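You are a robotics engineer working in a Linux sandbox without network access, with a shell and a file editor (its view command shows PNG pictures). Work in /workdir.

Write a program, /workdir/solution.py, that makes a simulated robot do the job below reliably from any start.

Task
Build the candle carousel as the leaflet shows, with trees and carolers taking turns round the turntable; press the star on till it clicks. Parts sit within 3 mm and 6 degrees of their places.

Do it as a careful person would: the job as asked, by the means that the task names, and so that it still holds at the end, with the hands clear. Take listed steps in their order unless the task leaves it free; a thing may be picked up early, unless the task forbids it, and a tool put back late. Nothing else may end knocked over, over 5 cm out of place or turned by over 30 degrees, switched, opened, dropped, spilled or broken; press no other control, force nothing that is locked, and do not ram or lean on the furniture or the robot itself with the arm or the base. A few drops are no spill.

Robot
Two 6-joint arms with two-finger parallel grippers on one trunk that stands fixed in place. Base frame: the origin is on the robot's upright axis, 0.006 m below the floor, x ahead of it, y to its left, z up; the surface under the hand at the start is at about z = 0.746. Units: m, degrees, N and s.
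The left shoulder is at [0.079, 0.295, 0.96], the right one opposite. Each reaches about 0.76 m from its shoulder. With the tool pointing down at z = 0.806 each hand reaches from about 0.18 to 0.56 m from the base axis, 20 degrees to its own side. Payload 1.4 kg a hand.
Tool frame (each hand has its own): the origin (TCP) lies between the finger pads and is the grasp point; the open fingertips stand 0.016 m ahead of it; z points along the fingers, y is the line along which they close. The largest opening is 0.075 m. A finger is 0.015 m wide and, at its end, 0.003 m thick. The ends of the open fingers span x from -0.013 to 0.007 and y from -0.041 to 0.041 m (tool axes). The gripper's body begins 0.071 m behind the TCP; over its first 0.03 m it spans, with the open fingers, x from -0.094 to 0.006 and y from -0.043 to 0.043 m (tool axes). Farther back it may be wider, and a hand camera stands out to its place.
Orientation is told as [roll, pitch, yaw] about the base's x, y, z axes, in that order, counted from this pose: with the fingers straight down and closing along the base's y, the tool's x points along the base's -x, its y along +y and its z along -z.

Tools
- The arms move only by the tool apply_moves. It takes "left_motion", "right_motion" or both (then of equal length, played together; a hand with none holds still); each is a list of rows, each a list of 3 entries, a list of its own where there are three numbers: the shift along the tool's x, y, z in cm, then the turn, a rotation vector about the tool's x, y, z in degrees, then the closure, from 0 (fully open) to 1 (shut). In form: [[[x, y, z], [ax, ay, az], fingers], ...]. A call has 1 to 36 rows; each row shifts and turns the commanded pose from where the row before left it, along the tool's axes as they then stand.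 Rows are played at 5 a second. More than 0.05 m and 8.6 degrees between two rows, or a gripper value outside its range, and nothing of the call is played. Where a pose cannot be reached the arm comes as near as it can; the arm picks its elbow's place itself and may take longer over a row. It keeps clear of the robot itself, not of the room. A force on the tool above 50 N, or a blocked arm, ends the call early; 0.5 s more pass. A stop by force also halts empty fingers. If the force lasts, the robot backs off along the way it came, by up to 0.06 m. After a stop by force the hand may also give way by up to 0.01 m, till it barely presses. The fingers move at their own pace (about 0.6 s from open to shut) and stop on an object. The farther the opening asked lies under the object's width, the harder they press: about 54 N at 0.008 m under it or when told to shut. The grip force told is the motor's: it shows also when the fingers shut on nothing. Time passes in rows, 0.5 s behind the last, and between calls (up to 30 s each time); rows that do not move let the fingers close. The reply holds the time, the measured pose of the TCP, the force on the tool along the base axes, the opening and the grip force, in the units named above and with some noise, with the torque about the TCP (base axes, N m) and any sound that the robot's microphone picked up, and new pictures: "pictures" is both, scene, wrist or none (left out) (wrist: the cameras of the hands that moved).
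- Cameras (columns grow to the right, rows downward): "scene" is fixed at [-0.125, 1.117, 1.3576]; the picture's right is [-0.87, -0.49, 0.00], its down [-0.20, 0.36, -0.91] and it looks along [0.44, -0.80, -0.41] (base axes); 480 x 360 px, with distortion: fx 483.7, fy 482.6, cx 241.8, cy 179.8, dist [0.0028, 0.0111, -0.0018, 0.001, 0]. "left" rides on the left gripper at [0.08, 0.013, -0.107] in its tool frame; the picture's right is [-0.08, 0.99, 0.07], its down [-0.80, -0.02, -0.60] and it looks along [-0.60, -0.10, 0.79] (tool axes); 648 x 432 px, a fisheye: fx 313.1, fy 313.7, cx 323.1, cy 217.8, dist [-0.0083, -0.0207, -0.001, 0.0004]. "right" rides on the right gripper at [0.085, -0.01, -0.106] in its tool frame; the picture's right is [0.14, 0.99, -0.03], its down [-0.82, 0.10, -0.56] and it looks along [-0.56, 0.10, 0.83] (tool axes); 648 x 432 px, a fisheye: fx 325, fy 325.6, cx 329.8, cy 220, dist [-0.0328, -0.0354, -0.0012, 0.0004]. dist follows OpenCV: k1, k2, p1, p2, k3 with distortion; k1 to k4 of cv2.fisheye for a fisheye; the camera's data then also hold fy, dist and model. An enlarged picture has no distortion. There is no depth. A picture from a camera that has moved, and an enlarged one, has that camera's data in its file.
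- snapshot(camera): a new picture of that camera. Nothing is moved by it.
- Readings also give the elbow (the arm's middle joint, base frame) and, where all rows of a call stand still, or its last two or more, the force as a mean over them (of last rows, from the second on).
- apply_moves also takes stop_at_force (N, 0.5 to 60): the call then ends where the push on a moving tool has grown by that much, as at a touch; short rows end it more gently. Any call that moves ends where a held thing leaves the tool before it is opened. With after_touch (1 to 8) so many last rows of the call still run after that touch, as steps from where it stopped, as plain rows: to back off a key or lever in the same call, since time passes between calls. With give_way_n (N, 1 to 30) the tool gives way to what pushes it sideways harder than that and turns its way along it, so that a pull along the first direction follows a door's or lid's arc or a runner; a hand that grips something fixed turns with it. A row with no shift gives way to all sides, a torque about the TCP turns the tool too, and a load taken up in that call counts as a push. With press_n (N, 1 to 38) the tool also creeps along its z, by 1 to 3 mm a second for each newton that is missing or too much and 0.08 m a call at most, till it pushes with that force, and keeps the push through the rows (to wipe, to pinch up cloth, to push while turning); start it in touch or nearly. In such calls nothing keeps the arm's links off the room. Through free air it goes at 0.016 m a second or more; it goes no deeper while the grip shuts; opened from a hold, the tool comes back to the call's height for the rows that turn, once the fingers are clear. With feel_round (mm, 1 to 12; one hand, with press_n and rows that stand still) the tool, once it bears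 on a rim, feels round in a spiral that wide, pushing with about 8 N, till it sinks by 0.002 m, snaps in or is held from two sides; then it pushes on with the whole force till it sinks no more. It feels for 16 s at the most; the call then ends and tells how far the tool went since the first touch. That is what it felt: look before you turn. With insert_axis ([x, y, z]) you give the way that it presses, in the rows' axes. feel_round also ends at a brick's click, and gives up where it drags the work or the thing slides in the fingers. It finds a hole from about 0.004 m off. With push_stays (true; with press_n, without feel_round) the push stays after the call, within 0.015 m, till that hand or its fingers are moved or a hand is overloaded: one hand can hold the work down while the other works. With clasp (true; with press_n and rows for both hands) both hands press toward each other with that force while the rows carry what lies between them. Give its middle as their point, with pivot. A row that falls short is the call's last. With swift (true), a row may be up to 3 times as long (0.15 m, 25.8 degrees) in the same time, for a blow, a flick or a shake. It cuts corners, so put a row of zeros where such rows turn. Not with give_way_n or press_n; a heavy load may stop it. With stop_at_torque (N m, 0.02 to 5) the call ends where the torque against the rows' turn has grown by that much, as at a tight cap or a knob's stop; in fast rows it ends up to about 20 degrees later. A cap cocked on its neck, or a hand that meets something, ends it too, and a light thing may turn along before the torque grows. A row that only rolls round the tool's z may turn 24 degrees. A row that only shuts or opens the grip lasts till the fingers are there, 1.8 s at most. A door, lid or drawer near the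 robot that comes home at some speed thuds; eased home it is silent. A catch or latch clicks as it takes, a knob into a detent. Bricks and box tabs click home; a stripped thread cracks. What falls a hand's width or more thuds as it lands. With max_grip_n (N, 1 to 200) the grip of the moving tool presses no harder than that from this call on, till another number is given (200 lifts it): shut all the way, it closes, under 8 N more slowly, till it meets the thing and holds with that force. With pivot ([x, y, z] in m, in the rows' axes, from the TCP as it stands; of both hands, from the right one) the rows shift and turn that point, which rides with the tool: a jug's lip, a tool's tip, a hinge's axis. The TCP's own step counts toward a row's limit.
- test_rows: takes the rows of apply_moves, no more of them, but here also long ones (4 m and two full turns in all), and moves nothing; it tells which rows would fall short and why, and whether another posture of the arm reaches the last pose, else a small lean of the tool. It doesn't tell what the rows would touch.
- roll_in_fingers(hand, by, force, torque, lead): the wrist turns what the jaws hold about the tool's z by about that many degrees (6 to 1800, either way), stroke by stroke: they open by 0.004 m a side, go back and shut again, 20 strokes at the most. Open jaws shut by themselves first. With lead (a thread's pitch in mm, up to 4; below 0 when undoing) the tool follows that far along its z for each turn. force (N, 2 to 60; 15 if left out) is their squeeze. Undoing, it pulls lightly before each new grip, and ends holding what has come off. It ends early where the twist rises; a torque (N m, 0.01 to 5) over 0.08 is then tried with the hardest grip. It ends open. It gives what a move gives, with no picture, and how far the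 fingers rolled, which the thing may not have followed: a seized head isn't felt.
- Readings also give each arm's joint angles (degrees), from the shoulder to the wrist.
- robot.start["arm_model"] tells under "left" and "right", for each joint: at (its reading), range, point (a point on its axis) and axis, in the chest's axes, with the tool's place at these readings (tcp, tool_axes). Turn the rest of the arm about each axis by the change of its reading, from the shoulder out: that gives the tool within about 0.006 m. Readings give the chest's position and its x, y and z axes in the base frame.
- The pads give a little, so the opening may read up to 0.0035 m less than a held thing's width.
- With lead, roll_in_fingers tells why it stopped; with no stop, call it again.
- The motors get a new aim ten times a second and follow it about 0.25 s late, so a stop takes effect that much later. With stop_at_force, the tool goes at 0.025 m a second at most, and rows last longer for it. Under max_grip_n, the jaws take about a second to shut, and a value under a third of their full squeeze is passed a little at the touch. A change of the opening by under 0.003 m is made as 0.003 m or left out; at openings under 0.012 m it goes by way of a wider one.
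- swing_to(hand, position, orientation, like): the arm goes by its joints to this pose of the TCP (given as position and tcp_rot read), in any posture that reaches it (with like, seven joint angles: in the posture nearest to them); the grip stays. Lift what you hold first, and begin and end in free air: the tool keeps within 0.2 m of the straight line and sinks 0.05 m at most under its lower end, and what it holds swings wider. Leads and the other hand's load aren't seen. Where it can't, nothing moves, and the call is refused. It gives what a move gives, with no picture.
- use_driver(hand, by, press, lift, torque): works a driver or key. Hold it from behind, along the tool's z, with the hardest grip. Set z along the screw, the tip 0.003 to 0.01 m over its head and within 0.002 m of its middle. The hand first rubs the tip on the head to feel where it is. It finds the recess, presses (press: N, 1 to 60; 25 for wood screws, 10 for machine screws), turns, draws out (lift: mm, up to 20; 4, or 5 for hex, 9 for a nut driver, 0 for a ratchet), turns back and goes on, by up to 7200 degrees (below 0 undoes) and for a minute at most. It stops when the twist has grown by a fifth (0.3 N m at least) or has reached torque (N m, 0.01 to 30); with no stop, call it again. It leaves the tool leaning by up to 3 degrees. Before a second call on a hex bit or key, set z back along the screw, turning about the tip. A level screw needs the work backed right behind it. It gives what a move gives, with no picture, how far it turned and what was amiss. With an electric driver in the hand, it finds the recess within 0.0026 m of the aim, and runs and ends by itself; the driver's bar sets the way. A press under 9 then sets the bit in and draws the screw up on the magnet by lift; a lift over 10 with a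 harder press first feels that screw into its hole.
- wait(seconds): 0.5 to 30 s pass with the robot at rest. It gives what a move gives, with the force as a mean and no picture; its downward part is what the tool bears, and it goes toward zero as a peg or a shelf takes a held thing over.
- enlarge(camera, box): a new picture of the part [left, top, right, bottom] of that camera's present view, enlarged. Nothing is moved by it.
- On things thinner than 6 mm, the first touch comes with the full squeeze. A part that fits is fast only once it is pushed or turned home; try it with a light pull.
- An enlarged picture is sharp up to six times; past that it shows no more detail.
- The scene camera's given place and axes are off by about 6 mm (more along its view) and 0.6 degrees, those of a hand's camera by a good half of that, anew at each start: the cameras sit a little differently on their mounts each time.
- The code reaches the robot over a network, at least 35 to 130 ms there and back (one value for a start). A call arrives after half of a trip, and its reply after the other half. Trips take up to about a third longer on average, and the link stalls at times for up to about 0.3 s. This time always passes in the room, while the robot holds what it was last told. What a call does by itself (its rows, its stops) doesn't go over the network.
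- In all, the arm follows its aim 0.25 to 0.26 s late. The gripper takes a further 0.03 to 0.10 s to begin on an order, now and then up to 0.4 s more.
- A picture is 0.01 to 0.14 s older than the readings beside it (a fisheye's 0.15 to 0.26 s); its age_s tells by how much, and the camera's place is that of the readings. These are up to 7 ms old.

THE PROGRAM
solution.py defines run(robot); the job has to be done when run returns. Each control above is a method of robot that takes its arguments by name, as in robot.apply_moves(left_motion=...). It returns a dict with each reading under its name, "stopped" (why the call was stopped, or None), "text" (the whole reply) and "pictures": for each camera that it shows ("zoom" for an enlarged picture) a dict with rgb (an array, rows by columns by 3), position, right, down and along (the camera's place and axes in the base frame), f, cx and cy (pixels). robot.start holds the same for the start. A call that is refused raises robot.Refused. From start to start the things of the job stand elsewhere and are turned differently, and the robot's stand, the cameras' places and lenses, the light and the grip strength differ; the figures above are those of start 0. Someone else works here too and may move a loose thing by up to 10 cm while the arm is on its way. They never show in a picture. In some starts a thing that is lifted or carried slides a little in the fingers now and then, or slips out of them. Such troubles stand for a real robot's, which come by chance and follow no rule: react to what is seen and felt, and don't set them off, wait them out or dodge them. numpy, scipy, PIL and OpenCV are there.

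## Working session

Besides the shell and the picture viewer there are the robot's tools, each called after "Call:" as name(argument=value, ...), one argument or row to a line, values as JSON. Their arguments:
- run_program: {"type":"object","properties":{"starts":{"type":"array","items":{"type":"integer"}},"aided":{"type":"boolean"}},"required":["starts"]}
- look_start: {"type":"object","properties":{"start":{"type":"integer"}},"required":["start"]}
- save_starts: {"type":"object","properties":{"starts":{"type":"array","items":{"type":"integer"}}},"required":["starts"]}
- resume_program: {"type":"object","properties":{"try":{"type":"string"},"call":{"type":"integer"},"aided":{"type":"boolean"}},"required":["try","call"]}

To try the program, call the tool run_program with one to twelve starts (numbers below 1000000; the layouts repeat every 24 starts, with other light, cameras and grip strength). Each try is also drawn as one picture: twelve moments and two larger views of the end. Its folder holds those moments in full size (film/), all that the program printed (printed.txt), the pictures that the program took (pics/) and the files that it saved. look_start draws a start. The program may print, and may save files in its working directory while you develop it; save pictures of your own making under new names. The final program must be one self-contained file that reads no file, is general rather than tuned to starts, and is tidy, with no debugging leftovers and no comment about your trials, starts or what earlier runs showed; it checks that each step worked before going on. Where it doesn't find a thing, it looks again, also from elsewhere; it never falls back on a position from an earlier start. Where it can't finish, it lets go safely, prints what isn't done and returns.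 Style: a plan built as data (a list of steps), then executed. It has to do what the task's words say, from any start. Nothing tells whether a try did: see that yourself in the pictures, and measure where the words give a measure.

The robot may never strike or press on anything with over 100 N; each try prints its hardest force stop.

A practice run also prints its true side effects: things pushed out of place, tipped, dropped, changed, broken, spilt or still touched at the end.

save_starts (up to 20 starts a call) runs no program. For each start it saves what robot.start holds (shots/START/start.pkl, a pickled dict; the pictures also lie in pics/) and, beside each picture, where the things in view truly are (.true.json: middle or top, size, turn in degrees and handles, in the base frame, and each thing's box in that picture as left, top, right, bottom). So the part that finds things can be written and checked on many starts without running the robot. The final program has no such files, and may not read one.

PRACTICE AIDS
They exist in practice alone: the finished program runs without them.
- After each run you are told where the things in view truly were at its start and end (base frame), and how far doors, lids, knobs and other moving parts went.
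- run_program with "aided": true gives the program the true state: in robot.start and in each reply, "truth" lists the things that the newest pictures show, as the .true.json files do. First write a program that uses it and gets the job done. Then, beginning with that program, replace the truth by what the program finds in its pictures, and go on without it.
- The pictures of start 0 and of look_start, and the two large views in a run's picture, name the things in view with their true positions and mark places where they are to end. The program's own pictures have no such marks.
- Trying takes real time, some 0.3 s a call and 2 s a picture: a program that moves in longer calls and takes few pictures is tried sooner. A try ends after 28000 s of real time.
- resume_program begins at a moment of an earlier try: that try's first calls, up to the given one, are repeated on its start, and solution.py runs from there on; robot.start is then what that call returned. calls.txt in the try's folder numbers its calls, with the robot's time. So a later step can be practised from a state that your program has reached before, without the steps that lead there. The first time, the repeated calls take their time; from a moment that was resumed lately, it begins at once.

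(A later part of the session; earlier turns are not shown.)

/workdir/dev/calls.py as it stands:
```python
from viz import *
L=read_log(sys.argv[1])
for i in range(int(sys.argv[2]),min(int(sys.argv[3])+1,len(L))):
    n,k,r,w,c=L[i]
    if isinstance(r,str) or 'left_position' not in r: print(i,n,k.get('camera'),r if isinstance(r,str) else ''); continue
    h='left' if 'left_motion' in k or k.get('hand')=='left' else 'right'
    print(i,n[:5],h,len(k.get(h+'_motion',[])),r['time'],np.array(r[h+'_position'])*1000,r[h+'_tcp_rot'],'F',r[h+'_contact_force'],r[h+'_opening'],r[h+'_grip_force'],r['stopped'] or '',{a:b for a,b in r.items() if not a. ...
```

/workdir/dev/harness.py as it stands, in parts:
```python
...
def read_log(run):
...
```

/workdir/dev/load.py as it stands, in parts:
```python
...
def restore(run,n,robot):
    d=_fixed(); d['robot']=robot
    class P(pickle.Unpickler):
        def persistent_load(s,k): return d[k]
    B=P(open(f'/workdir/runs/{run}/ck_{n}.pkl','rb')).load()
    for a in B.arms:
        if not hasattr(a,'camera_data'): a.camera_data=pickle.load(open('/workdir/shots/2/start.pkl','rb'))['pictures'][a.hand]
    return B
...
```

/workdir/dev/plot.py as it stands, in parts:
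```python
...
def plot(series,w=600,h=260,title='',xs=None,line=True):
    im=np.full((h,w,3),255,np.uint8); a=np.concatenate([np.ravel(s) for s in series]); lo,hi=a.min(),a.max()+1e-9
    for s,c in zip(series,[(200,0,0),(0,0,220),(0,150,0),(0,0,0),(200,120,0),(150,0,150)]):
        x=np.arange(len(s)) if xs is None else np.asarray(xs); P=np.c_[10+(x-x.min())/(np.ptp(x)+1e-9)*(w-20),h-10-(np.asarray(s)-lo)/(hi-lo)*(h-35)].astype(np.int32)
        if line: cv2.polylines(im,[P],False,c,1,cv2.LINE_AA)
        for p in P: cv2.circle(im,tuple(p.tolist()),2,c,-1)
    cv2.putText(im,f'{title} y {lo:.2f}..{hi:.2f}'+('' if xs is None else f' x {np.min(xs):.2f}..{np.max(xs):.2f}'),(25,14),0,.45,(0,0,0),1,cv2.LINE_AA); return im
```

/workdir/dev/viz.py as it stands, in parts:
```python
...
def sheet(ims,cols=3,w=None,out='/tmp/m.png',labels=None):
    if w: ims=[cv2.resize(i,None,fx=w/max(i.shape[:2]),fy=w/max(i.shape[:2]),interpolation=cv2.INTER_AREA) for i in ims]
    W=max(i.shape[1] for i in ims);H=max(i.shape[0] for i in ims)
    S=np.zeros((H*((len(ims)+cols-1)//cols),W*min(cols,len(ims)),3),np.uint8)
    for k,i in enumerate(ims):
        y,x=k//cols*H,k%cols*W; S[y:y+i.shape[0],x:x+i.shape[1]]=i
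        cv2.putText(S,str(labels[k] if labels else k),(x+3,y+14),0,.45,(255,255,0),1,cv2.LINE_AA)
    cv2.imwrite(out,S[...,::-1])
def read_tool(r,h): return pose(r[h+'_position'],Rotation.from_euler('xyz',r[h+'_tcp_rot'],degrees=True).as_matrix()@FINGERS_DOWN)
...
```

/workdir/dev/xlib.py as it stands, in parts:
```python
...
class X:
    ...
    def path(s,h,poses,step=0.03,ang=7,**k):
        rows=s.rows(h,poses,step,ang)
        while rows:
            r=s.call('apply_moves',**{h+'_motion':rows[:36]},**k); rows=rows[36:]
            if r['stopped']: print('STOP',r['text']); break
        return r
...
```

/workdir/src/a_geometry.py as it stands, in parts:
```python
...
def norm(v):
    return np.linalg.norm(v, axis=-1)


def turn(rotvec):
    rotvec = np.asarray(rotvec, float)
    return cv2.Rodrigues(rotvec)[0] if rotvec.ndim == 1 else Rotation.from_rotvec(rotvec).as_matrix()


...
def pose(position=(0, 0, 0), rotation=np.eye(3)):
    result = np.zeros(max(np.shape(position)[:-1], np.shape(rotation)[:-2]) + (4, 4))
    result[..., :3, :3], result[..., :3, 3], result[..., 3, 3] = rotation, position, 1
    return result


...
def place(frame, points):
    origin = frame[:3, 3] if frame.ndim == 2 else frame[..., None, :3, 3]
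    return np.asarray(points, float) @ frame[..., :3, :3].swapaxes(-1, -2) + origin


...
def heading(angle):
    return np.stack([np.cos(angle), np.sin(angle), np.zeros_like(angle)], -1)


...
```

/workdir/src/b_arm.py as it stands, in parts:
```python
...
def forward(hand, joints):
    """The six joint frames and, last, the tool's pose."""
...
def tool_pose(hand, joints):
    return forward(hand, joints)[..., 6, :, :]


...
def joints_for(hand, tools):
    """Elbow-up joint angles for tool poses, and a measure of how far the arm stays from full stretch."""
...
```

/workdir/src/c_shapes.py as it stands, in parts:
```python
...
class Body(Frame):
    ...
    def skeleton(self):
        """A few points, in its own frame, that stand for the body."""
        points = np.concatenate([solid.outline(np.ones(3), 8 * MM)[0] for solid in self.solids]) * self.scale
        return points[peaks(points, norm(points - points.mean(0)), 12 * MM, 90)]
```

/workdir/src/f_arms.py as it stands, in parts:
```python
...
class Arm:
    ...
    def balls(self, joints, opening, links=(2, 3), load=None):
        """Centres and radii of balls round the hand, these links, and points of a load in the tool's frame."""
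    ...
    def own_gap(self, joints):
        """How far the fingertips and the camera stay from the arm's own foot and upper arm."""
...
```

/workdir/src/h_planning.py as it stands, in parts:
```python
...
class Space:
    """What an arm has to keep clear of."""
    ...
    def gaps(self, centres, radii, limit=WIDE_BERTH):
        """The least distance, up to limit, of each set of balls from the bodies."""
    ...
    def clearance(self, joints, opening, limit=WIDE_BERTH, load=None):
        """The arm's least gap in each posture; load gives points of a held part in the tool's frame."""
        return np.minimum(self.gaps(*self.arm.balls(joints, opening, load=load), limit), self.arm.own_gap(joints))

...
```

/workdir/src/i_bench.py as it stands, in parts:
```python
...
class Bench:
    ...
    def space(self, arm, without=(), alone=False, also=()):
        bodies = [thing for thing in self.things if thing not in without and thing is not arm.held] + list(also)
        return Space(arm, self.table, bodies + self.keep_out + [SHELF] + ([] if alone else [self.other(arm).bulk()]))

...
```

View /workdir/runs/017_start2/film.png

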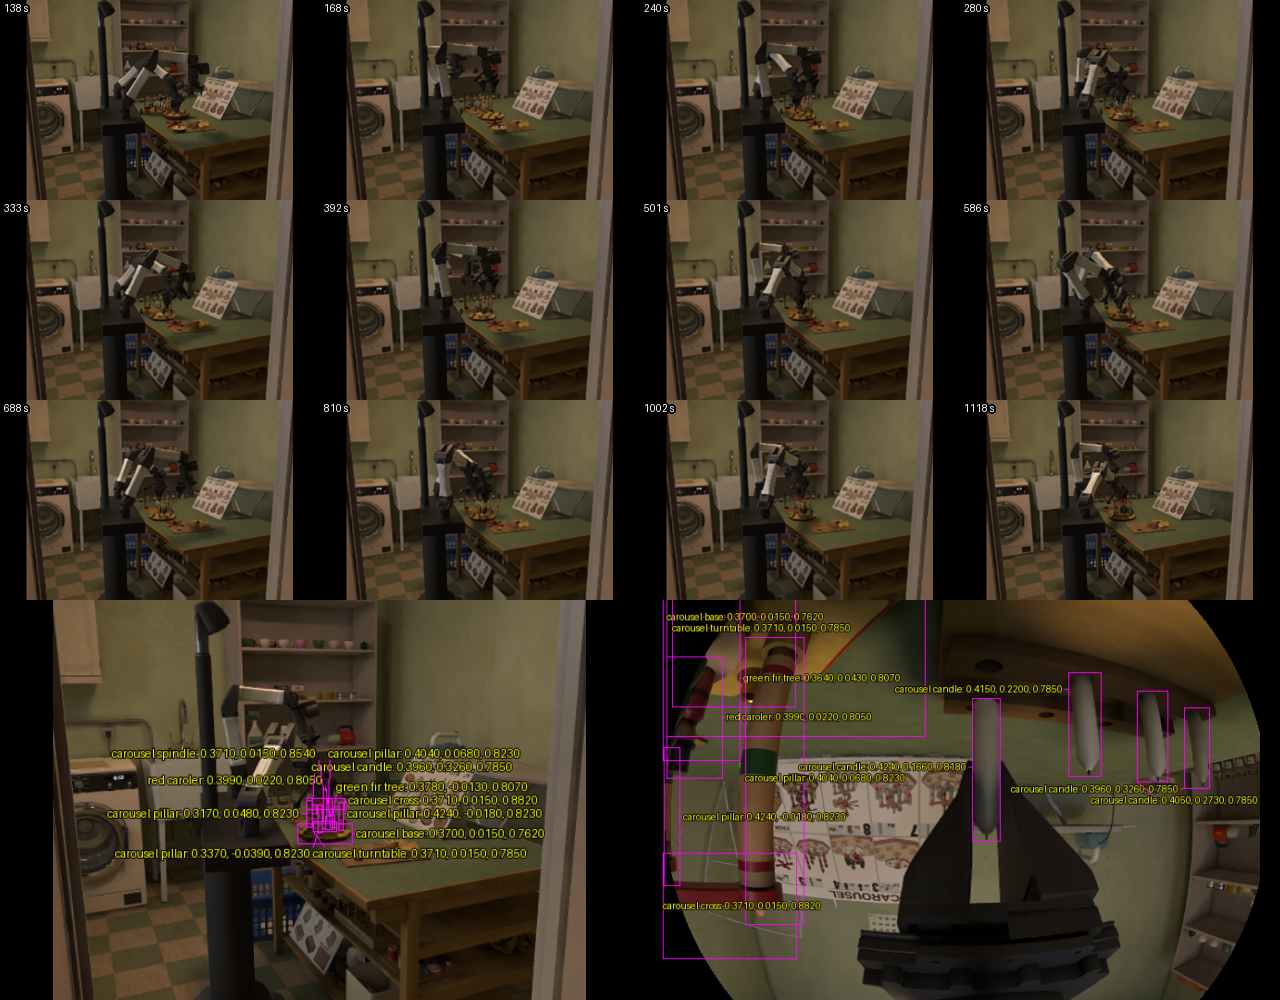

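```bash
cd /workdir; sed -n 1,75p runs/017_start2/notes.txt | cut -c1-170
```

```text
18 t173 stock 6 ((pillar 0.76) (star 0.76) (pillar 0.74) (candle 0.72) (candle 0.61)) 3
20 t199 stock 7 ((pillar 0.83) (candle 0.83) (candle 0.66)) 1
22 t206 stock 8 ((candle 0.67)) 0
22 t206 BASE [442.0 14.1 742.4] [-61.8 1.5 0.0]
22 t206 MOVE base left 1.11 tilt 24.00
25 t215 look base tool [2.1 1.4 -1.7 0.1 -0.2 -0.2] part [0.1 0.3 0.3 0.0 -0.1 0.1] 0.80
27 t218  approach [0.3 -2.3 -1.0 -0.3 0.1 -0.2] [-0.2 -1.1 -1.1 -0.1 0.1 -0.1] room 40.00
28 t220  approach [0.9 -0.3 -1.3 -0.1 -0.0 -0.0] [0.9 -0.3 -1.3 -0.1 -0.0 -0.0] room 40.00
32 t224  approach [1.8 -0.3 -1.3 -0.1 -0.0 0.0] [-0.7 1.2 0.4 0.2 0.1 0.0] room 40.00
33 t225  closed 23.10 of 23.91
34 t227  bring [-1.6 1.1 2.5 0.1 0.2 -0.0] [-1.6 1.1 2.5 0.1 0.2 -0.0] [0.8 -0.5 -4.0]
35 t230  bring [-2.1 -0.3 0.5 -0.1 0.1 0.1] [-2.1 -0.3 0.5 -0.1 0.1 0.1] [1.4 0.1 -3.9]
37 t233  bring [3.5 -5.2 -2.5 -0.9 -1.0 -0.1] [4.1 -4.4 -2.3 -0.8 -0.9 -0.0] [-2.8 0.7 6.1]
45 t241 BASE at [-4.7 3.8 0.0 0.0 0.0 1.0]
45 t241 MOVE turntable [0.0 0.0 18.0] right 1.04 tilt 16.00
48 t244 look turntable tool [0.7 -0.8 -0.5 0.4 -0.2 0.5] part [1.7 1.6 1.4 -0.2 -0.4 0.6] 0.88
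51 t248  approach [-0.6 2.3 -1.7 0.2 0.5 -0.7] [-0.4 0.7 -0.9 0.0 0.3 -0.0] room 40.00
53 t250  approach [-1.3 1.3 -1.2 0.1 0.3 -0.1] [-0.7 0.5 -0.1 0.0 0.3 -0.0] room 40.00
54 t252  approach [0.4 0.9 -0.1 -0.0 0.0 -0.1] [0.4 0.9 -0.1 -0.0 0.0 -0.1] room 40.00
55 t253  closed 16.10 of 17.67
61 t263   build 2 0.81 ([0.5 2.1 -1.6 -0.3 -0.3 0.2] [1.0 1.4 -1.5 -0.3 -0.0 0.1])
61 t263   load (0.79) [1.7 0.0 -1.0 0.1 0.2 0.3]
67 t270  bring [0.1 3.7 -1.4 0.2 0.4 -0.4] [-0.1 -1.1 -0.4 -0.1 -0.0 0.2] [0.3 -0.1 -0.1]
69 t270   build 2 0.80 ([-0.1 0.0 -0.1 -0.0 -0.0 0.0] [-0.2 -0.2 -0.3 0.1 0.0 0.1])
69 t270   load (0.78) [-0.1 -0.0 0.0 0.1 -0.1 0.1]
69 t270  lined up [0.1 -1.0 -0.1 -0.2 0.1 0.3]
70 t272  bring [0.5 -0.5 -2.1 -0.2 0.0 0.4] [0.5 -0.5 -2.1 -0.2 0.0 0.4] [-0.6 -0.9 0.1]
72 t272   build 2 0.80 ([0.0 -0.0 -0.0 -0.0 0.0 -0.0] [0.7 -0.0 0.4 -0.0 -0.1 0.1])
72 t272   load (0.78) [0.1 -0.1 0.0 0.1 0.2 0.1]
72 t272  home [-0.2 -0.4 -0.6 0.1 0.0 0.5]
77 t277   build 2 0.81 ([-0.1 -0.0 0.0 0.0 -0.0 0.0] [-1.1 -0.4 -0.4 -0.0 0.0 0.0])
77 t277 SEATED turntable [0.1 0.3 0.5 -0.2 0.4 -0.3] 0.79 at [0.1 0.3 18.6]
77 t277 MOVE tree [-0.0 -32.1 18.0] left 1.39 tilt 16.00
80 t280 look tree tool [1.8 -0.3 -0.5 0.1 -0.1 0.1] part [-1.8 -0.3 2.2 -0.1 0.9 0.0] 0.66
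82 t283  approach [-1.0 0.8 -2.0 -0.3 0.2 -0.1] [-0.8 0.4 -1.8 -0.1 0.3 -0.0] room 11.88
83 t285  approach [-0.1 -0.0 -1.4 -0.1 0.2 -0.2] [-0.1 -0.0 -1.4 -0.1 0.2 -0.2] room 11.88
86 t288  approach [1.6 -0.3 0.2 -0.1 -0.1 -0.2] [0.6 -0.4 0.5 -0.0 -0.1 -0.1] room 11.88
87 t289  closed 20.50 of 22.14
94 t303   build 2 0.80 ([1.4 0.6 -0.9 0.1 -0.1 0.3] [-0.2 0.4 -0.0 -0.8 -0.0 0.4])
94 t303   load (0.53) [1.0 -0.2 -0.7 0.3 0.0 -0.1]
99 t309  bring [-2.6 -1.2 -2.8 0.2 0.2 -0.5] [-0.0 -0.4 -0.6 0.0 0.0 -0.0] [0.4 0.6 0.5]
101 t309   build 2 0.79 ([0.0 0.2 -0.5 0.1 -0.1 -0.2] [0.1 -0.1 0.1 -0.0 0.0 0.0])
101 t309   load (0.51) [-0.0 0.1 -0.0 -0.1 -0.2 0.0]
101 t309  lined up [-0.2 -0.7 -0.1 0.1 0.3 0.1]
102 t311  bring [-0.6 0.3 -1.4 0.2 0.2 0.2] [-0.6 0.3 -1.4 0.2 0.2 0.2] [0.6 -0.3 0.2]
104 t311   build 2 0.79 ([-0.1 -0.2 -0.2 0.0 0.0 0.1] [-0.1 -0.1 0.0 0.0 -0.0 -0.0])
104 t311   load (0.50 0.51) [-0.2 0.4 -0.0 -0.6 -0.1 0.2]
104 t311  home [-0.5 -0.3 -0.6 -0.1 0.8 0.1]
109 t316   build 2 0.80 ([-2.3 -1.0 -0.6 0.0 0.1 -0.5] [0.0 0.1 -0.1 -0.0 -0.0 0.0])
109 t316 SEATED tree [0.3 0.6 0.1 0.5 -0.4 0.0] 0.54 at [0.8 -31.9 36.8]
109 t316 MOVE caroler [32.1 0.0 18.0] left 1.70 tilt 8.00
112 t320 look caroler tool [1.4 0.6 -0.3 0.1 0.3 0.1] part [-1.6 -1.0 2.8 -0.0 0.8 -0.0] 0.94
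114 t324  approach [-1.0 1.5 -2.8 -0.0 0.4 0.1] [-0.2 0.4 0.1 -0.0 0.2 0.1] room 10.14
115 t325  approach [-0.6 0.3 -0.6 -0.1 0.2 0.1] [-0.6 0.3 -0.6 -0.1 0.2 0.1] room 10.14
116 t327  approach [-0.3 0.3 -0.3 -0.1 0.1 0.0] [-0.3 0.3 -0.3 -0.1 0.1 0.0] room 10.14
117 t328  closed 17.90 of 19.63
122 t333   build 2 0.79 ([1.8 0.0 -0.7 0.2 -0.0 0.2] [0.6 -0.2 0.0 -0.6 0.0 0.3])
122 t333   load (0.78) [0.2 0.0 -0.4 -0.0 0.0 -0.0]
127 t339  bring [-2.2 -0.2 -3.8 0.2 0.4 -0.4] [0.1 0.5 1.1 -0.1 -0.1 0.2] [0.3 0.8 0.1]
129 t339   build 2 0.78 ([0.3 0.1 -0.5 -0.0 0.3 -0.0] [0.2 -0.1 0.1 -0.0 -0.0 0.0])
129 t339   load (0.81) [-0.2 0.0 -0.2 -0.1 -0.6 0.0]
129 t339  lined up [-0.2 0.4 1.4 -0.3 0.2 0.2]
130 t342  bring [-0.1 1.1 -1.6 -0.2 0.1 0.2] [-0.1 1.1 -1.6 -0.2 0.1 0.2] [-0.4 -0.2 -0.7]
132 t342   build 2 0.80 ([-0.1 0.0 -0.1 0.0 -0.1 -0.0] [0.0 0.0 0.0 -0.0 0.0 0.0])
132 t342   load (0.73) [-0.2 -0.0 0.1 0.0 -0.2 0.0]
132 t342  home [0.3 0.2 -0.2 -0.2 0.4 0.2]
137 t346   build 2 0.80 ([-0.8 0.1 0.3 -0.0 -0.1 0.0] [-0.1 -0.0 -0.0 0.0 -0.0 -0.0])
137 t346 SEATED caroler [0.4 -0.6 -0.2 -0.3 -0.6 -0.0] 0.72 at [32.9 -1.6 36.4]
137 t346 MOVE caroler [-32.1 0.0 18.0] left 2.40 tilt 8.00
140 t350 look caroler tool [-0.8 1.2 -0.7 0.3 -0.4 0.1] part [-1.1 -0.2 2.7 -0.2 0.2 -0.0] 0.96
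142 t353  approach [-0.2 -1.6 -2.1 -0.2 -0.0 -0.1] [-0.3 -1.2 -0.3 -0.3 0.1 -0.1] room 2.94
143 t355  approach [-0.3 -1.3 -0.9 -0.3 0.1 -0.1] [-0.3 -1.3 -0.9 -0.3 0.1 -0.1] room 2.94
145 t357  approach [-0.2 -2.2 -1.0 -0.2 0.1 -0.1] [-0.2 -0.0 -0.0 -0.2 0.1 -0.1] room 2.94
146 t358  closed 18.20 of 19.63
148 t363 TROUBLE the left arm has no clear way
```

```bash
cd /workdir && awk '($1>=338 && $1<=380) || ($1>=404 && $1<=436) || ($1>=555 && $1<=620)' runs/017_start2/notes.txt | cut -c1-150
```

```text
338 t679 stock 8 ((candle 0.77)) 0
338 t679 MOVE pillar [48.1 48.1 17.0] left 0.73 tilt 24.00
341 t684 look pillar tool [3.2 -0.3 -1.5 -0.1 0.0 -0.0] part [0.0 0.3 -0.6 -0.1 0.8 -0.0] 0.83
342 t686  approach [0.7 1.0 0.2 -0.1 0.0 -0.2] [0.7 1.0 0.2 -0.1 0.0 -0.2] room 40.00
344 t689  approach [2.1 -0.1 -0.0 -0.2 -0.2 -0.3] [-0.0 -0.5 -0.1 -0.2 0.2 -0.3] room 40.00
345 t690  approach [0.1 -0.8 0.5 -0.1 0.0 -0.3] [0.1 -0.8 0.5 -0.1 0.0 -0.3] room 40.00
346 t691  closed 14.30 of 15.72
351 t701   build 2 0.80 ([1.4 0.2 -0.7 0.0 -0.3 0.3] [-1.8 -0.7 -1.7 -0.0 -0.3 0.2])
351 t701   load (0.69) [1.0 -0.6 0.3 0.4 0.5 -0.2]
353 t705  bring [-2.2 -1.4 -0.6 0.1 0.0 -0.4] [-0.3 0.0 -0.0 0.0 0.1 -0.1] [-0.6 -0.4 -0.1]
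355 t705   build 2 0.80 ([-1.1 -1.6 -0.5 -0.0 0.2 -0.3] [0.1 -0.0 0.4 0.1 -0.0 0.0])
355 t705   load (0.70) [0.1 0.1 0.0 -0.1 0.0 0.0]
355 t705  lined up [1.0 1.6 0.5 -0.1 -0.1 0.2]
361 t712  bring [0.5 1.5 0.7 -0.1 -0.1 0.2] [0.9 -1.0 1.9 -0.1 -0.2 -0.1] [-1.0 -0.3 0.1]
363 t712   build 2 0.80 ([-0.2 -0.3 -0.3 -0.1 0.1 -0.1] [-0.0 0.0 -0.0 -0.0 -0.0 0.0])
363 t712   load (0.69) [0.1 0.0 -0.1 -0.0 0.0 -0.0]
363 t712  lined up [1.2 -0.7 2.2 -0.1 -0.3 0.0]
364 t714  bring [-0.0 0.1 -0.1 0.0 -0.0 -0.0] [-0.0 0.1 -0.1 0.0 -0.0 -0.0] [3.2 -1.2 -0.7]
366 t714   build 2 0.79 ([-0.7 0.3 -1.3 0.2 0.3 -0.0] [-0.0 -0.0 -0.0 0.0 -0.0 -0.0])
366 t714   load (0.62) [-1.2 0.0 0.6 -0.0 -0.8 0.0]
366 t714  lined up [-0.2 0.1 1.2 0.2 0.4 0.0]
369 t719  bring [-1.5 1.1 -12.6 0.4 0.6 0.0] [-1.2 1.0 -11.3 0.4 0.5 0.0] [-4.4 2.6 10.6]
371 t719   build 2 0.80 ([0.6 -0.3 3.0 -0.2 -0.4 0.0] [-0.3 -0.1 0.0 0.0 -0.0 0.1])
371 t719   load (0.69) [1.3 -0.0 -0.6 -0.0 1.0 0.0]
371 t719  home [-1.1 0.8 -12.4 0.1 0.0 -0.0]
374 t724  bring [2.4 -1.5 18.0 -0.5 -0.9 -0.0] [-1.8 1.0 0.9 0.2 0.2 -0.0] [0.1 -0.4 -1.0]
374 t724 TROUBLE the pillar did not go in
377 t728  bring [-0.3 2.6 -1.1 0.1 0.2 0.3] [0.9 0.6 1.7 -0.2 -0.1 0.1] [-0.9 0.4 -0.2]
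378 t730  bring [-2.0 1.4 -7.5 0.0 0.5 -0.0] [-2.0 1.4 -7.5 0.0 0.5 -0.0] [0.2 0.0 0.6]
404 t795 look pillar tool [1.8 -0.0 -0.7 -0.1 -0.1 0.1] part [-0.5 0.2 1.0 -0.2 0.1 0.0] 0.86
405 t797  approach [-0.3 -0.5 -1.1 -0.2 0.1 -0.3] [-0.3 -0.5 -1.1 -0.2 0.1 -0.3] room 35.09
406 t799  approach [0.4 -1.1 -0.2 -0.2 -0.1 -0.1] [0.4 -1.1 -0.2 -0.2 -0.1 -0.1] room 35.09
408 t801  approach [1.0 -1.3 0.6 -0.2 -0.2 -0.1] [-0.1 -0.8 0.2 -0.2 0.1 -0.1] room 35.09
409 t802  closed 14.60 of 15.72
414 t810   build 2 0.80 ([2.5 -0.7 -0.7 -0.0 -0.2 -0.1] [0.5 -1.1 -1.4 -0.0 -0.3 -0.1])
414 t810   load (0.70) [1.4 -0.3 0.3 0.2 1.2 -0.1]
420 t817  bring [-2.6 0.1 -1.2 0.1 0.1 -0.3] [-0.1 -0.3 1.4 -0.0 -0.1 -0.0] [-0.1 -0.4 0.5]
422 t817   build 2 0.80 ([-0.1 -0.3 -0.3 0.0 0.1 -0.2] [0.1 -0.1 -0.0 0.0 0.0 0.0])
422 t817   load (0.69) [0.0 0.2 -0.0 -0.1 0.1 0.1]
422 t817  lined up [0.1 -0.2 1.7 -0.2 -0.2 0.1]
425 t822  bring [-4.4 2.6 -14.6 0.4 0.9 0.1] [-5.7 3.3 -13.8 0.5 1.4 0.0] [-2.7 1.4 13.4]
427 t822   build 2 0.80 ([0.2 -0.3 1.6 -0.1 -0.1 0.1] [-0.2 0.0 0.0 0.0 -0.0 0.0])
427 t822   load (0.68) [1.0 -0.1 -0.6 0.1 1.1 -0.0]
427 t822  home [-5.0 3.3 -13.5 0.2 0.5 -0.1]
431 t828  bring [4.1 -3.0 18.5 -0.9 -1.0 -0.1] [0.8 -0.4 1.9 -0.2 -0.2 -0.1] [-0.3 -0.9 -0.2]
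431 t828 TROUBLE the pillar did not go in
435 t834  bring [-1.2 1.3 -2.6 -0.1 0.2 -0.3] [-0.7 1.0 -0.0 0.1 0.2 0.0] [1.1 -0.4 -0.1]
436 t836  bring [-1.4 1.2 -7.4 0.2 0.4 0.0] [-1.4 1.2 -7.4 0.2 0.4 0.0] [-1.3 -0.3 2.3]
555 t1026 look spindle tool [-0.0 -0.1 -0.3 0.1 -0.4 0.3] part [-0.8 0.1 1.8 0.1 -0.1 0.0] 0.96
557 t1029  approach [-1.5 1.5 -1.1 -0.1 0.3 -0.3] [-0.4 1.1 -0.3 -0.3 0.1 -0.2] room 40.00
558 t1030  approach [-1.0 0.6 -0.9 -0.3 0.1 -0.2] [-1.0 0.6 -0.9 -0.3 0.1 -0.2] room 40.00
561 t1034  approach [-1.0 0.8 -0.4 -0.3 0.0 -0.2] [-0.1 -0.3 0.6 0.0 -0.1 0.2] room 40.00
562 t1035  closed 6.20 of 7.26
568 t1046   build 1 0.78 ([0.0 0.0 0.0 0.0 0.0 0.0] [-1.3 -1.4 -0.8 -0.5 -0.2 0.1])
568 t1046   load (0.80) [0.7 0.3 -0.0 -0.1 -0.2 0.1]
573 t1052  bring [-3.3 -0.9 0.9 -0.2 -0.0 -0.4] [-0.6 -0.0 -0.6 0.0 0.1 -0.1] [0.9 -0.4 -0.3]
574 t1052   build 1 0.77 ([0.0 0.0 0.0 0.0 0.0 0.0] [0.1 0.1 0.1 -0.0 0.0 -0.0])
574 t1052   load (0.87) [1.9 -1.2 3.6 0.4 -0.5 -0.2]
574 t1052  lined up [0.1 1.0 3.5 0.7 0.1 -0.1]
580 t1058  bring [1.2 1.2 -2.5 0.6 0.2 0.1] [0.8 0.1 0.9 -0.1 -0.2 0.1] [-1.7 0.6 -1.2]
581 t1058   build 1 0.80 ([0.0 0.0 0.0 0.0 0.0 0.0] [0.1 0.1 0.0 -0.0 0.0 -0.0])
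581 t1058   load (0.84) [-0.0 1.6 -3.2 -0.5 0.4 0.3]
581 t1058  lined up [0.8 -2.1 -1.8 -0.8 -0.1 0.0]
587 t1065  bring [0.1 0.9 0.2 -0.3 0.0 0.2] [0.2 -0.1 -0.5 -0.0 -0.0 -0.0] [0.5 -0.8 0.8]
588 t1065   build 1 0.79 ([0.0 0.0 0.0 0.0 0.0 0.0] [0.0 0.1 -0.0 -0.0 0.0 0.0])
588 t1065   load (0.82) [1.4 -1.2 3.9 0.4 -0.4 -0.3]
588 t1065  lined up [0.5 1.4 3.6 0.5 -0.1 -0.0]
589 t1067  bring [0.0 0.3 -0.3 0.5 0.1 -0.1] [0.0 0.3 -0.3 0.5 0.1 -0.1] [0.4 -0.8 -1.5]
590 t1067   build 1 0.79 ([0.0 0.0 0.0 0.0 0.0 0.0] [-0.1 0.1 0.1 -0.0 -0.0 -0.0])
590 t1067   load (0.78) [1.7 -1.3 3.5 0.4 -0.4 -0.2]
590 t1067  lined up [0.6 1.5 3.5 1.1 0.0 -0.1]
596 t1075  bring [-2.0 0.6 -6.5 0.5 0.2 -0.2] [0.4 -1.1 1.9 -0.4 -0.2 -0.1] [-0.2 -0.3 0.1]
598 t1075   build 2 0.82 ([-0.7 -0.9 -1.1 -0.2 -0.4 -0.1] [-0.4 -1.0 -0.5 0.3 -0.1 -0.0])
598 t1075   load (0.59) [-7.2 1.5 6.3 -0.5 -3.7 0.2]
598 t1075  lined up [-7.4 6.1 4.7 2.1 3.1 0.0]
599 t1078  bring [-0.2 0.1 -0.2 -0.3 0.3 0.2] [-0.2 0.1 -0.2 -0.3 0.3 0.2] [0.1 0.0 -0.6]
601 t1078   build 2 0.80 ([-0.4 -0.3 0.4 0.1 0.1 -0.1] [0.1 -0.2 -0.1 0.1 0.0 0.0])
601 t1078   load (0.58) [17.4 0.3 -4.2 -0.1 8.0 0.1]
601 t1078  lined up [12.0 -12.8 3.6 -6.4 -5.1 0.2]
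604 t1083  bring [1.4 -0.9 3.7 -0.9 -0.3 0.2] [-0.4 0.2 0.4 0.0 0.2 -0.0] [0.5 -0.5 0.7]
606 t1083   build 2 0.82 ([-0.5 0.1 -0.2 -0.1 -0.1 0.1] [-0.6 0.3 0.3 -0.1 -0.1 -0.0])
606 t1083   load (0.73) [-3.6 -0.3 7.9 0.1 -3.3 -0.1]
606 t1083  lined up [-5.1 6.1 4.9 2.6 2.5 -0.2]
609 t1087  bring [-1.4 1.3 -2.7 0.7 0.6 -0.2] [-0.3 -0.3 -0.7 -0.1 -0.2 -0.2] [-0.7 1.2 0.3]
611 t1087   build 2 0.82 ([0.3 -0.3 0.2 0.0 0.1 -0.0] [0.4 -0.3 -0.2 0.1 0.1 0.0])
611 t1087   load (0.71) [0.3 0.1 0.5 -0.0 -0.0 0.0]
611 t1087  lined up [-0.4 -0.2 -0.3 -0.1 -0.2 -0.1]
613 t1091  bring [-1.4 0.7 -3.3 0.0 -0.1 -0.1] [0.7 0.1 0.3 -0.1 -0.2 -0.0] [1.2 -0.7 -0.1]
615 t1091   build 2 0.83 ([0.7 0.5 -0.2 0.1 0.1 0.1] [0.0 0.0 0.1 -0.0 -0.0 0.0])
615 t1091   load (0.78) [0.3 0.0 0.3 -0.0 0.1 0.0]
615 t1091  home [0.3 -0.8 2.8 -0.3 -0.3 -0.1]
620 t1096   build 2 0.84 ([-1.4 0.2 0.2 -0.2 -0.1 -0.3] [-0.1 0.1 0.1 -0.0 -0.0 -0.0])
620 t1096 SEATED spindle [0.4 -0.4 -2.9 -0.0 0.0 0.0] 0.79 at [0.3 -0.5 36.9]
620 t1096 MOVE candle [-0.0 -85.0 17.8] right 1.29 tilt 48.00
```

```bash
cd /workdir && cat > dev/pics.py <<'E'
from viz import *
# usage: pics.py RUN width cols call call ...
L=read_log(sys.argv[1]); ims=[]; lab=[]
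for a in sys.argv[4:]:
    rng=range(int(a.split('-')[0]),int(a.split('-')[-1])+1)
    for i in rng:
        if i>=len(L): break
        r=L[i][2]
        for c,d in ({} if isinstance(r,str) else r['pictures']).items():
            im=cv2.imread(d['file'])[...,::-1].astype(np.float32); g=min(2.5,210/np.percentile(im,98))
            ims.append(np.clip(im*g,0,255).astype(np.uint8)); lab.append(f"{i} {L[i][1].get('camera')}")
sheet(ims,int(sys.argv[3]),int(sys.argv[2]),labels=lab)
E
ls runs/017_start2/pics | head -5; ls runs/017_start2/pics | wc -l; cd dev; python pics.py 017 430 3 421-427 370-371; python calls.py 017 356 369; python calls.py 017 415 425
```

```text
090_left.json
090_left.png
091_zoom.json
091_zoom.png
094_left.json
394
356 apply left 3 707.0 [400.3  70.2 848.1] [-2.1, -24.1, -30.2] F [0.3, -0.3, 0.0] 0.0143 56.4  
357 apply left 2 708.0 [400.5  70.4 848.2] [-2.1, -24.2, -30.2] F [-0.3, -0.6, -0.6] 0.0143 56.1  
358 apply left 2 709.0 [399.1  71.6 846.9] [-2.1, -23.9, -30.2] F [0.7, -0.8, -0.2] 0.0143 55.7  
359 apply left 2 710.0 [399.3  71.5 846.7] [-2.0, -24.0, -30.2] F [0.9, -0.7, -0.1] 0.0143 56.3  
360 apply left 2 711.0 [399.3  71.6 846.7] [-2.0, -24.0, -30.2] F [0.5, 0.3, -0.3] 0.0143 55.6  
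361 apply left 2 711.9 [400.2  72.8 846.9] [-2.2, -24.0, -29.7] F [-1.0, -0.3, 0.1] 0.0143 55.7  
362 enlarge left 
363 enlarge right 
364 apply left 3 714.3 [400.3  71.  849.2] [-2.1, -24.3, -30.0] F [3.2, -1.2, -0.7] 0.0143 56.0  
365 enlarge left 
366 enlarge right 
367 apply left 6 717.0 [402.4  71.6 844.1] [-2.2, -24.6, -29.7] F [-1.2, 0.8, 3.8] 0.0143 55.7  
368 apply left 2 718.0 [402.3  71.7 843.6] [-2.3, -24.5, -29.7] F [-2.8, 1.7, 7.2] 0.0143 56.1  
369 apply left 2 719.0 [402.1  71.5 842.8] [-2.3, -24.5, -29.8] F [-4.4, 2.6, 10.6] 0.0146 56.6  
415 apply left 4 812.5 [402.1  70.  851.2] [-2.5, -24.8, -29.9] F [0.9, 0.1, 0.2] 0.0146 56.1  
416 apply left 2 813.5 [399.6  70.3 848.3] [-2.5, -24.6, -30.3] F [-0.3, 0.5, -1.1] 0.0146 56.6  
417 apply left 2 814.5 [399.7  70.7 848.2] [-2.4, -24.6, -30.3] F [-0.4, -0.6, -0.8] 0.0146 56.1  
418 apply left 2 815.4 [400.2  72.2 848. ] [-2.5, -24.4, -30.1] F [-2.3, 0.6, 0.1] 0.0146 56.0  
419 apply left 2 816.4 [400.2  70.7 848.4] [-2.4, -24.6, -30.3] F [-0.7, 0.4, 0.6] 0.0146 56.0  
420 apply left 2 817.4 [400.1  70.7 848.6] [-2.4, -24.6, -30.3] F [-0.1, -0.4, 0.5] 0.0146 55.7  
421 enlarge left 
422 enlarge right 
423 apply left 6 820.1 [403.5  68.7 845.9] [-2.4, -25.8, -30.2] F [-1.2, 0.6, 6.7] 0.0146 56.3  
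424 apply left 2 821.1 [403.5  68.6 845.4] [-2.4, -26.1, -30.2] F [-1.9, 0.9, 10.7] 0.0146 55.8  
425 apply left 2 822.1 [404.   67.8 845. ] [-2.3, -26.3, -30.1] F [-2.7, 1.4, 13.4] 0.0146 56.1  
```

View /tmp/m.png

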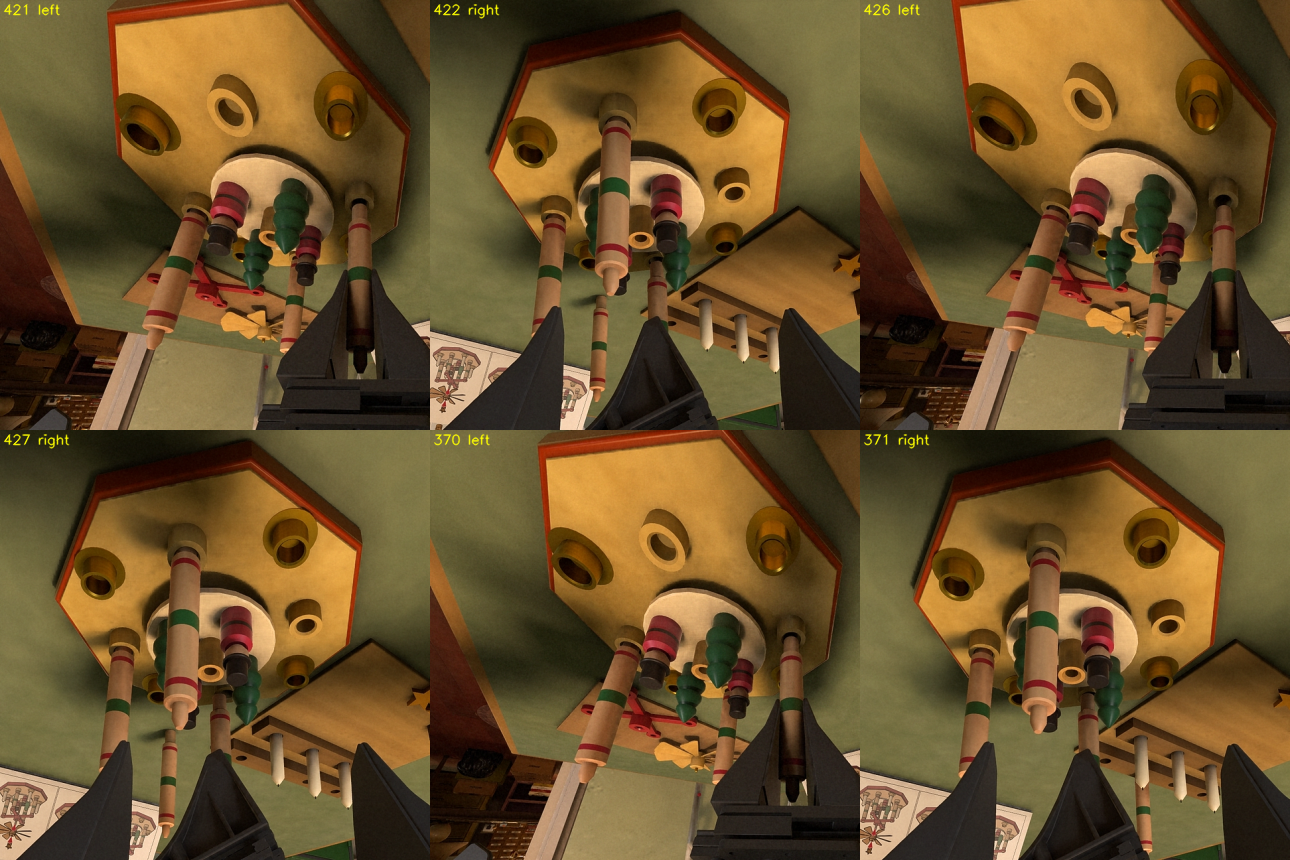

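```bash
cd /workdir/dev && cat > tm.py <<'E'
from viz import *
L=read_log(sys.argv[1]); d={}
for a,b in zip(L,L[1:]):
    e=d.setdefault(b[0],[0,0,0,0]); e[0]+=1; e[1]+=b[3]-a[3]; e[2]+=b[4]-a[4]; e[3]+=len(b[1].get('left_motion',b[1].get('right_motion',[])))
print({k:np.round(v) for k,v in d.items()},L[-1][3]-L[0][3])
E
python tm.py 017
cat > t_route.py <<'E'
from viz import *
for n,k in ((148,(2,2)),(310,(3,0)),(635,(6,3))):
    B=restore('017_start2',n,None); arm=[a for a in B.arms if a.held][0]
    load=place(arm.held.local,arm.held.skeleton()); sp=B.space(arm)
    print(n,arm.hand,arm.joints/DEG,'gap',sp.clearance(arm.joints[None],arm.opening,load=load)/MM, 'noload',sp.clearance(arm.joints[None],arm.opening)/MM,'own',arm.own_gap(arm.joints))
    for b,_,_ in sp.bodies:
        g=Space(arm,0,[b]).gaps(*arm.balls(arm.joints[None],arm.opening,load=load))
        if g<.027: print('  ',b.kind and b.kind.name,g/MM)
E
python t_route.py
```

```text
{'apply_moves': array([ 438., 1193.,  202., 2425.]), 'snapshot': array([61., 59.,  1.,  0.]), 'enlarge': array([136., 145.,  11.,   0.])} 1397.282658815384
148 left [ 11.24  22.63  30.96 -47.75  -5.98  48.65] gap [8.25] noload [13.37] own 0.13787320960977625
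   rack [8.25]
   spindle [13.37]
   pillar [18.93]
310 left [ -1.26  22.17  17.08 -56.15 -16.21 -40.88] gap [21.93] noload [23.85] own 0.2068598452013475
   rack [22.79]
   pillar [23.85]
   candle [21.93]
635 right [ 58.04  57.1  -25.97 -69.43 -30.27 -31.84] gap [15.54] noload [15.54] own 0.27735147619050216
   rack [19.83]
   None [15.54]
```

```bash
cd /workdir/dev && cat plot.py | head -40; cat > f_fric2.py <<'E'
from viz import *
def moves(run,aim0=None):
    L=read_log(run); out={h:[] for h in HANDS}; aim=dict(aim0 or {}); 
    mot={h:joints_for(h,read_tool(L[0][2],h))[0] for h in HANDS}
    for i,(n,k,r,*_) in enumerate(L):
        if isinstance(r,str): continue
        if n=='swing_to': h=k['hand']; aim[h]=pose(k['position'],FINGERS_DOWN)
        if n=='apply_moves':
            h='left' if 'left_motion' in k else 'right'; path=[aim[h]]
            for s,t,c in k[h+'_motion']: path.append(path[-1]@pose(np.array(s)/100,turn(np.array(t)*DEG)))
            aim[h]=path[-1]
            out[h].append(dict(i=i,path=joints_for(h,np.array(path))[0],m0=mot[h],m=joints_for(h,read_tool(r,h))[0],F=np.array(r[h+'_contact_force'])))
            if r['stopped']: aim[h]=read_tool(r,h)
        if 'left_position' in r: mot={h:joints_for(h,read_tool(r,h))[0] for h in HANDS}
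    return out
if __name__=='__main__':
    B=restore('015_start2',69,None); M=moves('017',{a.hand:tool_pose(a.hand,a.aim) for a in B.arms})
    pickle.dump(M,open('/tmp/M.pkl','wb'))
    for e in M['left']:
        if 404<=e['i']<=425 or 465<=e['i']<=490: print(e['i'],len(e['path'])-1,'daim',(e['path'][-1]-e['path'][0])/DEG,'dm',(e['m']-e['m0'])/DEG,'res',(e['path'][-1]-e['m'])/DEG)
E
python f_fric2.py
```

```text
import numpy as np,cv2
def plot(series,w=600,h=260,title='',xs=None,line=True):
    im=np.full((h,w,3),255,np.uint8); a=np.concatenate([np.ravel(s) for s in series]); lo,hi=a.min(),a.max()+1e-9
    for s,c in zip(series,[(200,0,0),(0,0,220),(0,150,0),(0,0,0),(200,120,0),(150,0,150)]):
        x=np.arange(len(s)) if xs is None else np.asarray(xs); P=np.c_[10+(x-x.min())/(np.ptp(x)+1e-9)*(w-20),h-10-(np.asarray(s)-lo)/(hi-lo)*(h-35)].astype(np.int32)
        if line: cv2.polylines(im,[P],False,c,1,cv2.LINE_AA)
        for p in P: cv2.circle(im,tuple(p.tolist()),2,c,-1)
    cv2.putText(im,f'{title} y {lo:.2f}..{hi:.2f}'+('' if xs is None else f' x {np.min(xs):.2f}..{np.max(xs):.2f}'),(25,14),0,.45,(0,0,0),1,cv2.LINE_AA); return im
405 5 daim [-0.22  3.63  0.83 -4.32 -0.1   0.13] dm [-0.15  2.97  0.73 -3.99 -0.11  0.06] res [ 0.11  0.1   0.12 -0.16 -0.29 -0.14]
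406 5 daim [-0.28  5.79 -0.56 -5.25  0.11  0.25] dm [-0.2   5.86 -0.49 -5.18 -0.    0.17] res [ 0.03  0.03  0.05 -0.23 -0.17 -0.06]
407 4 daim [-0.11  2.5  -0.52 -1.98  0.04  0.1 ] dm [-0.12  2.53 -0.38 -2.06  0.06  0.11] res [ 0.05 -0.01 -0.09 -0.15 -0.19 -0.08]
408 2 daim [-0.05 -0.01 -0.05 -0.09 -0.11  0.01] dm [ 0.01 -0.02 -0.   -0.28 -0.03  0.  ] res [-0.01  0.   -0.13  0.04 -0.27 -0.07]
409 1 daim [-0.  0.  0.  0.  0.  0.] dm [ 0.02  0.1  -0.31  0.12 -0.02 -0.01] res [-0.03 -0.09  0.18 -0.08 -0.25 -0.05]
410 6 daim [ 0.04 -4.2  -4.45  8.5   0.18 -0.01] dm [ 0.01 -3.43 -4.46  8.49 -0.01  0.05] res [-0.01 -0.86  0.19 -0.07 -0.06 -0.12]
411 11 daim [-25.14  -0.55   0.73  -0.35   3.58   7.89] dm [-25.    -1.33   0.51  -0.51   3.58   7.82] res [-0.14 -0.08  0.41  0.09 -0.06 -0.05]
415 4 daim [-0.19  0.19  3.82 -5.01  0.25  0.18] dm [-0.26  0.3   3.65 -4.66  0.18  0.31] res [-0.07 -0.2   0.57 -0.26  0.01 -0.18]
416 2 daim [-0.12 -0.12  0.34 -0.16  0.01 -0.05] dm [-0.13 -0.    0.69 -0.48 -0.12 -0.24] res [-0.06 -0.31  0.23  0.07  0.14  0.  ]
417 2 daim [-0.05 -0.12 -0.07  0.14  0.04 -0.03] dm [ 0.01 -0.01  0.04 -0.02  0.09 -0.01] res [-0.12 -0.42  0.12  0.23  0.08 -0.01]
418 2 daim [-0.02 -0.11 -0.09  0.15  0.04 -0.02] dm [ 0.26  0.08 -0.11  0.23 -0.14 -0.05] res [-0.4  -0.6   0.14  0.15  0.25  0.03]
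419 2 daim [-0.04 -0.15 -0.03  0.01  0.06  0.01] dm [-0.22 -0.02 -0.03 -0.15  0.12  0.02] res [-0.23 -0.74  0.14  0.31  0.19  0.02]
420 2 daim [-0.04 -0.14 -0.01  0.1   0.06  0.01] dm [-0.01 -0.04  0.    0.03  0.    0.01] res [-0.26 -0.85  0.13  0.38  0.25  0.03]
423 6 daim [ 0.1   1.89  2.03 -4.08 -0.1   0.11] dm [-0.01  0.22  0.71 -2.13  0.1   0.07] res [-0.16  0.83  1.45 -1.58  0.05  0.06]
424 2 daim [ 0.01  0.88  0.78 -1.1  -0.05  0.08] dm [-0.02 -0.14  0.42 -0.58  0.02  0.01] res [-0.12  1.85  1.81 -2.09 -0.02  0.13]
425 2 daim [ 0.01  0.96  0.53 -0.75 -0.06  0.08] dm [-0.12  0.07  0.05 -0.32  0.21  0.19] res [ 0.01  2.74  2.29 -2.52 -0.29  0.02]
465 2 daim [-0.09  0.04  0.06 -0.01 -0.06 -0.06] dm [-0.12  0.19 -0.24  0.25 -0.06 -0.06] res [-0.21  0.1   0.44 -0.31 -0.16 -0.33]
466 5 daim [ 0.22  5.27 -1.62 -3.67 -0.09 -0.2 ] dm [ 0.11  5.42 -1.56 -3.45 -0.   -0.08] res [-0.1  -0.05  0.39 -0.53 -0.25 -0.45]
467 2 daim [ 0.1  -0.17  0.17 -0.28 -0.11 -0.14] dm [-0.   -0.02 -0.03 -0.34  0.04 -0.3 ] res [ 0.   -0.2   0.59 -0.47 -0.4  -0.29]
468 4 daim [ 0.09  2.3  -0.99 -1.31 -0.03 -0.08] dm [-0.01  1.84 -0.43 -1.41 -0.04 -0.09] res [ 0.1   0.25  0.04 -0.37 -0.4  -0.29]
469 2 daim [ 0.15  0.12 -0.14 -0.02 -0.12 -0.03] dm [ 0.12  0.33 -0.43 -0.01 -0.03 -0.11] res [ 0.14  0.04  0.32 -0.38 -0.49 -0.21]
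470 2 daim [ 0.15 -0.08  0.11 -0.02 -0.11  0.03] dm [ 0.17  0.09 -0.17  0.14 -0.3   0.03] res [ 0.12 -0.13  0.61 -0.54 -0.3  -0.2 ]
471 2 daim [ 0.08 -0.13  0.22 -0.1   0.02  0.03] dm [ 0.04 -0.01  0.03 -0.01  0.02  0.05] res [ 0.15 -0.25  0.8  -0.62 -0.3  -0.22]
472 1 daim [ 0.  0.  0.  0. -0. -0.] dm [-0.01  0.02 -0.05  0.04  0.07 -0.08] res [ 0.17 -0.27  0.84 -0.66 -0.37 -0.14]
473 6 daim [-0.06 -2.82 -4.97  7.83 -0.03 -0.06] dm [-0.03 -2.18 -4.44  7.23  0.03  0.06] res [ 0.15 -0.92  0.32 -0.06 -0.43 -0.26]
474 9 daim [-10.87 -18.98  28.55 -10.51  -1.8   -5.17] dm [-10.69 -19.37  28.56 -10.56  -1.72  -4.95] res [-0.04 -0.53  0.31 -0.01 -0.51 -0.47]
478 4 daim [-0.17  0.67  3.16 -4.45  0.1   0.19] dm [-0.17  0.19  2.78 -3.98 -0.08  0.13] res [-0.07 -0.04  0.69 -0.49 -0.31 -0.39]
479 2 daim [-0.11 -0.02  0.42 -0.3  -0.23 -0.17] dm [-0.15  0.02  0.65 -0.57 -0.03 -0.05] res [-0.03 -0.08  0.46 -0.21 -0.51 -0.51]
480 2 daim [-0.04 -0.04  0.02  0.05 -0.13 -0.17] dm [-0.06 -0.04  0.08 -0.04 -0.06 -0.12] res [-0.01 -0.09  0.4  -0.12 -0.59 -0.56]
483 6 daim [ 0.05  1.95  2.03 -4.03 -0.02  0.14] dm [-0.08  0.53  0.73 -1.46 -0.   -0.03] res [ 0.12  1.33  1.7  -2.7  -0.6  -0.4 ]
484 2 daim [ 0.07  0.83  0.76 -1.47 -0.14 -0.09] dm [ 0.13  0.92  1.57 -2.69 -0.08 -0.21] res [ 0.06  1.24  0.9  -1.48 -0.66 -0.28]
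487 3 daim [-0.06 -1.24 -0.9   1.48  0.66  0.28] dm [ 0.14  0.04 -0.17  0.23  0.02  0.06] res [-0.14 -0.04  0.17 -0.23 -0.02 -0.06]
488 1 daim [ 0. -0.  0. -0. -0. -0.] dm [-0.09 -0.08  0.01 -0.04  0.04  0.08] res [-0.05  0.04  0.16 -0.19 -0.06 -0.14]
489 7 daim [ -0.17 -12.63   0.32  12.31   0.17   0.27] dm [ -0.15 -11.94   0.33  11.9    0.05   0.14] res [-0.07 -0.66  0.15  0.21  0.06 -0.01]
```

```bash
cd /workdir/dev && cat > f_fric3.py <<'E'
from f_fric2 import *
from plot import plot
M=pickle.load(open('/tmp/M.pkl','rb'))
def dirs(ms):
    s=np.zeros(6); W=np.array([.3,.6,.5,.45,.4,.45])*DEG
    for e in ms:
        for a,b in zip(e['path'],e['path'][1:]): s=np.clip(s+b-a,-W,W)
        e['d']=s/W; e['r']=(e['path'][-1]-e['m'])/DEG
def arms(h,q):
    f=forward(h,q); out=heading(q[0]); P=f[:,:3,3]@out
    return P[2]-P[1],P[3]-P[2],P[6]-P[3]
ims=[]
for h in HANDS:
    dirs(M[h]); ms=[e for e in M[h] if norm(e['F'])<2.5 and e['i']>40]
    for j in range(6):
        g=[e for e in ms if abs(e['d'][j])>.99 and abs(e['path'][-1][j]-e['path'][0][j])>.3*DEG]
        X=np.array([[1,e['d'][j],*arms(h,e['m']),e['m'][j]] for e in g]); y=np.array([e['r'][j] for e in g])
        c0=np.linalg.lstsq(X[:,:2],y,rcond=None)[0]; c=np.linalg.lstsq(X,y,rcond=None)[0]
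        print(h,j,len(g),c0,'sd',(y-X[:,:2]@c0).std().round(2),c,'sd',(y-X@c).std().round(2))
        if h=='left':
            x=X[:,5]; ims.append(plot([np.where(X[:,1]>0,y,0),np.where(X[:,1]<0,y,0)],430,300,f'j{j}',xs=x,line=False))
sheet(ims)
E
python f_fric3.py
```

```text
left 0 86 [0.1  0.21] sd 0.2 [ 0.23  0.17 -1.42 -0.29  0.39 -0.02] sd 0.16
left 1 154 [-0.13  0.32] sd 0.3 [  0.72   0.32 -16.16  -3.14  -2.9    3.92] sd 0.25
left 2 140 [0.04 0.21] sd 0.34 [ 0.28  0.23  0.16 -1.23  2.44 -0.18] sd 0.31
left 3 158 [0.12 0.24] sd 0.27 [-0.06  0.22 -0.74  1.22  0.57  0.08] sd 0.26
left 4 70 [-0.16  0.25] sd 0.2 [-0.85  0.23  0.29  2.94 -2.16 -0.23] sd 0.16
left 5 83 [-0.22  0.19] sd 0.26 [-0.68  0.19  1.78  1.72 -1.36 -0.04] sd 0.21
right 0 44 [-0.01  0.15] sd 0.25 [ 0.61  0.16 -1.06 -1.68  0.01 -0.36] sd 0.13
right 1 64 [0.49 0.32] sd 0.24 [-1.19  0.31 -0.42  6.    3.68  0.41] sd 0.16
right 2 65 [-0.87  0.34] sd 0.64 [  3.99   0.17  -7.29 -16.03  -8.75  -0.41] sd 0.32
right 3 59 [0.48 0.19] sd 0.46 [-0.58  0.19  4.43  2.15  8.27  0.19] sd 0.26
right 4 40 [0.18 0.25] sd 0.23 [ 0.74  0.26  1.28 -2.4  -1.56 -0.07] sd 0.17
right 5 45 [-0.63  0.22] sd 0.23 [-1.2   0.23  1.18  2.29 -1.01 -0.06] sd 0.19
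```

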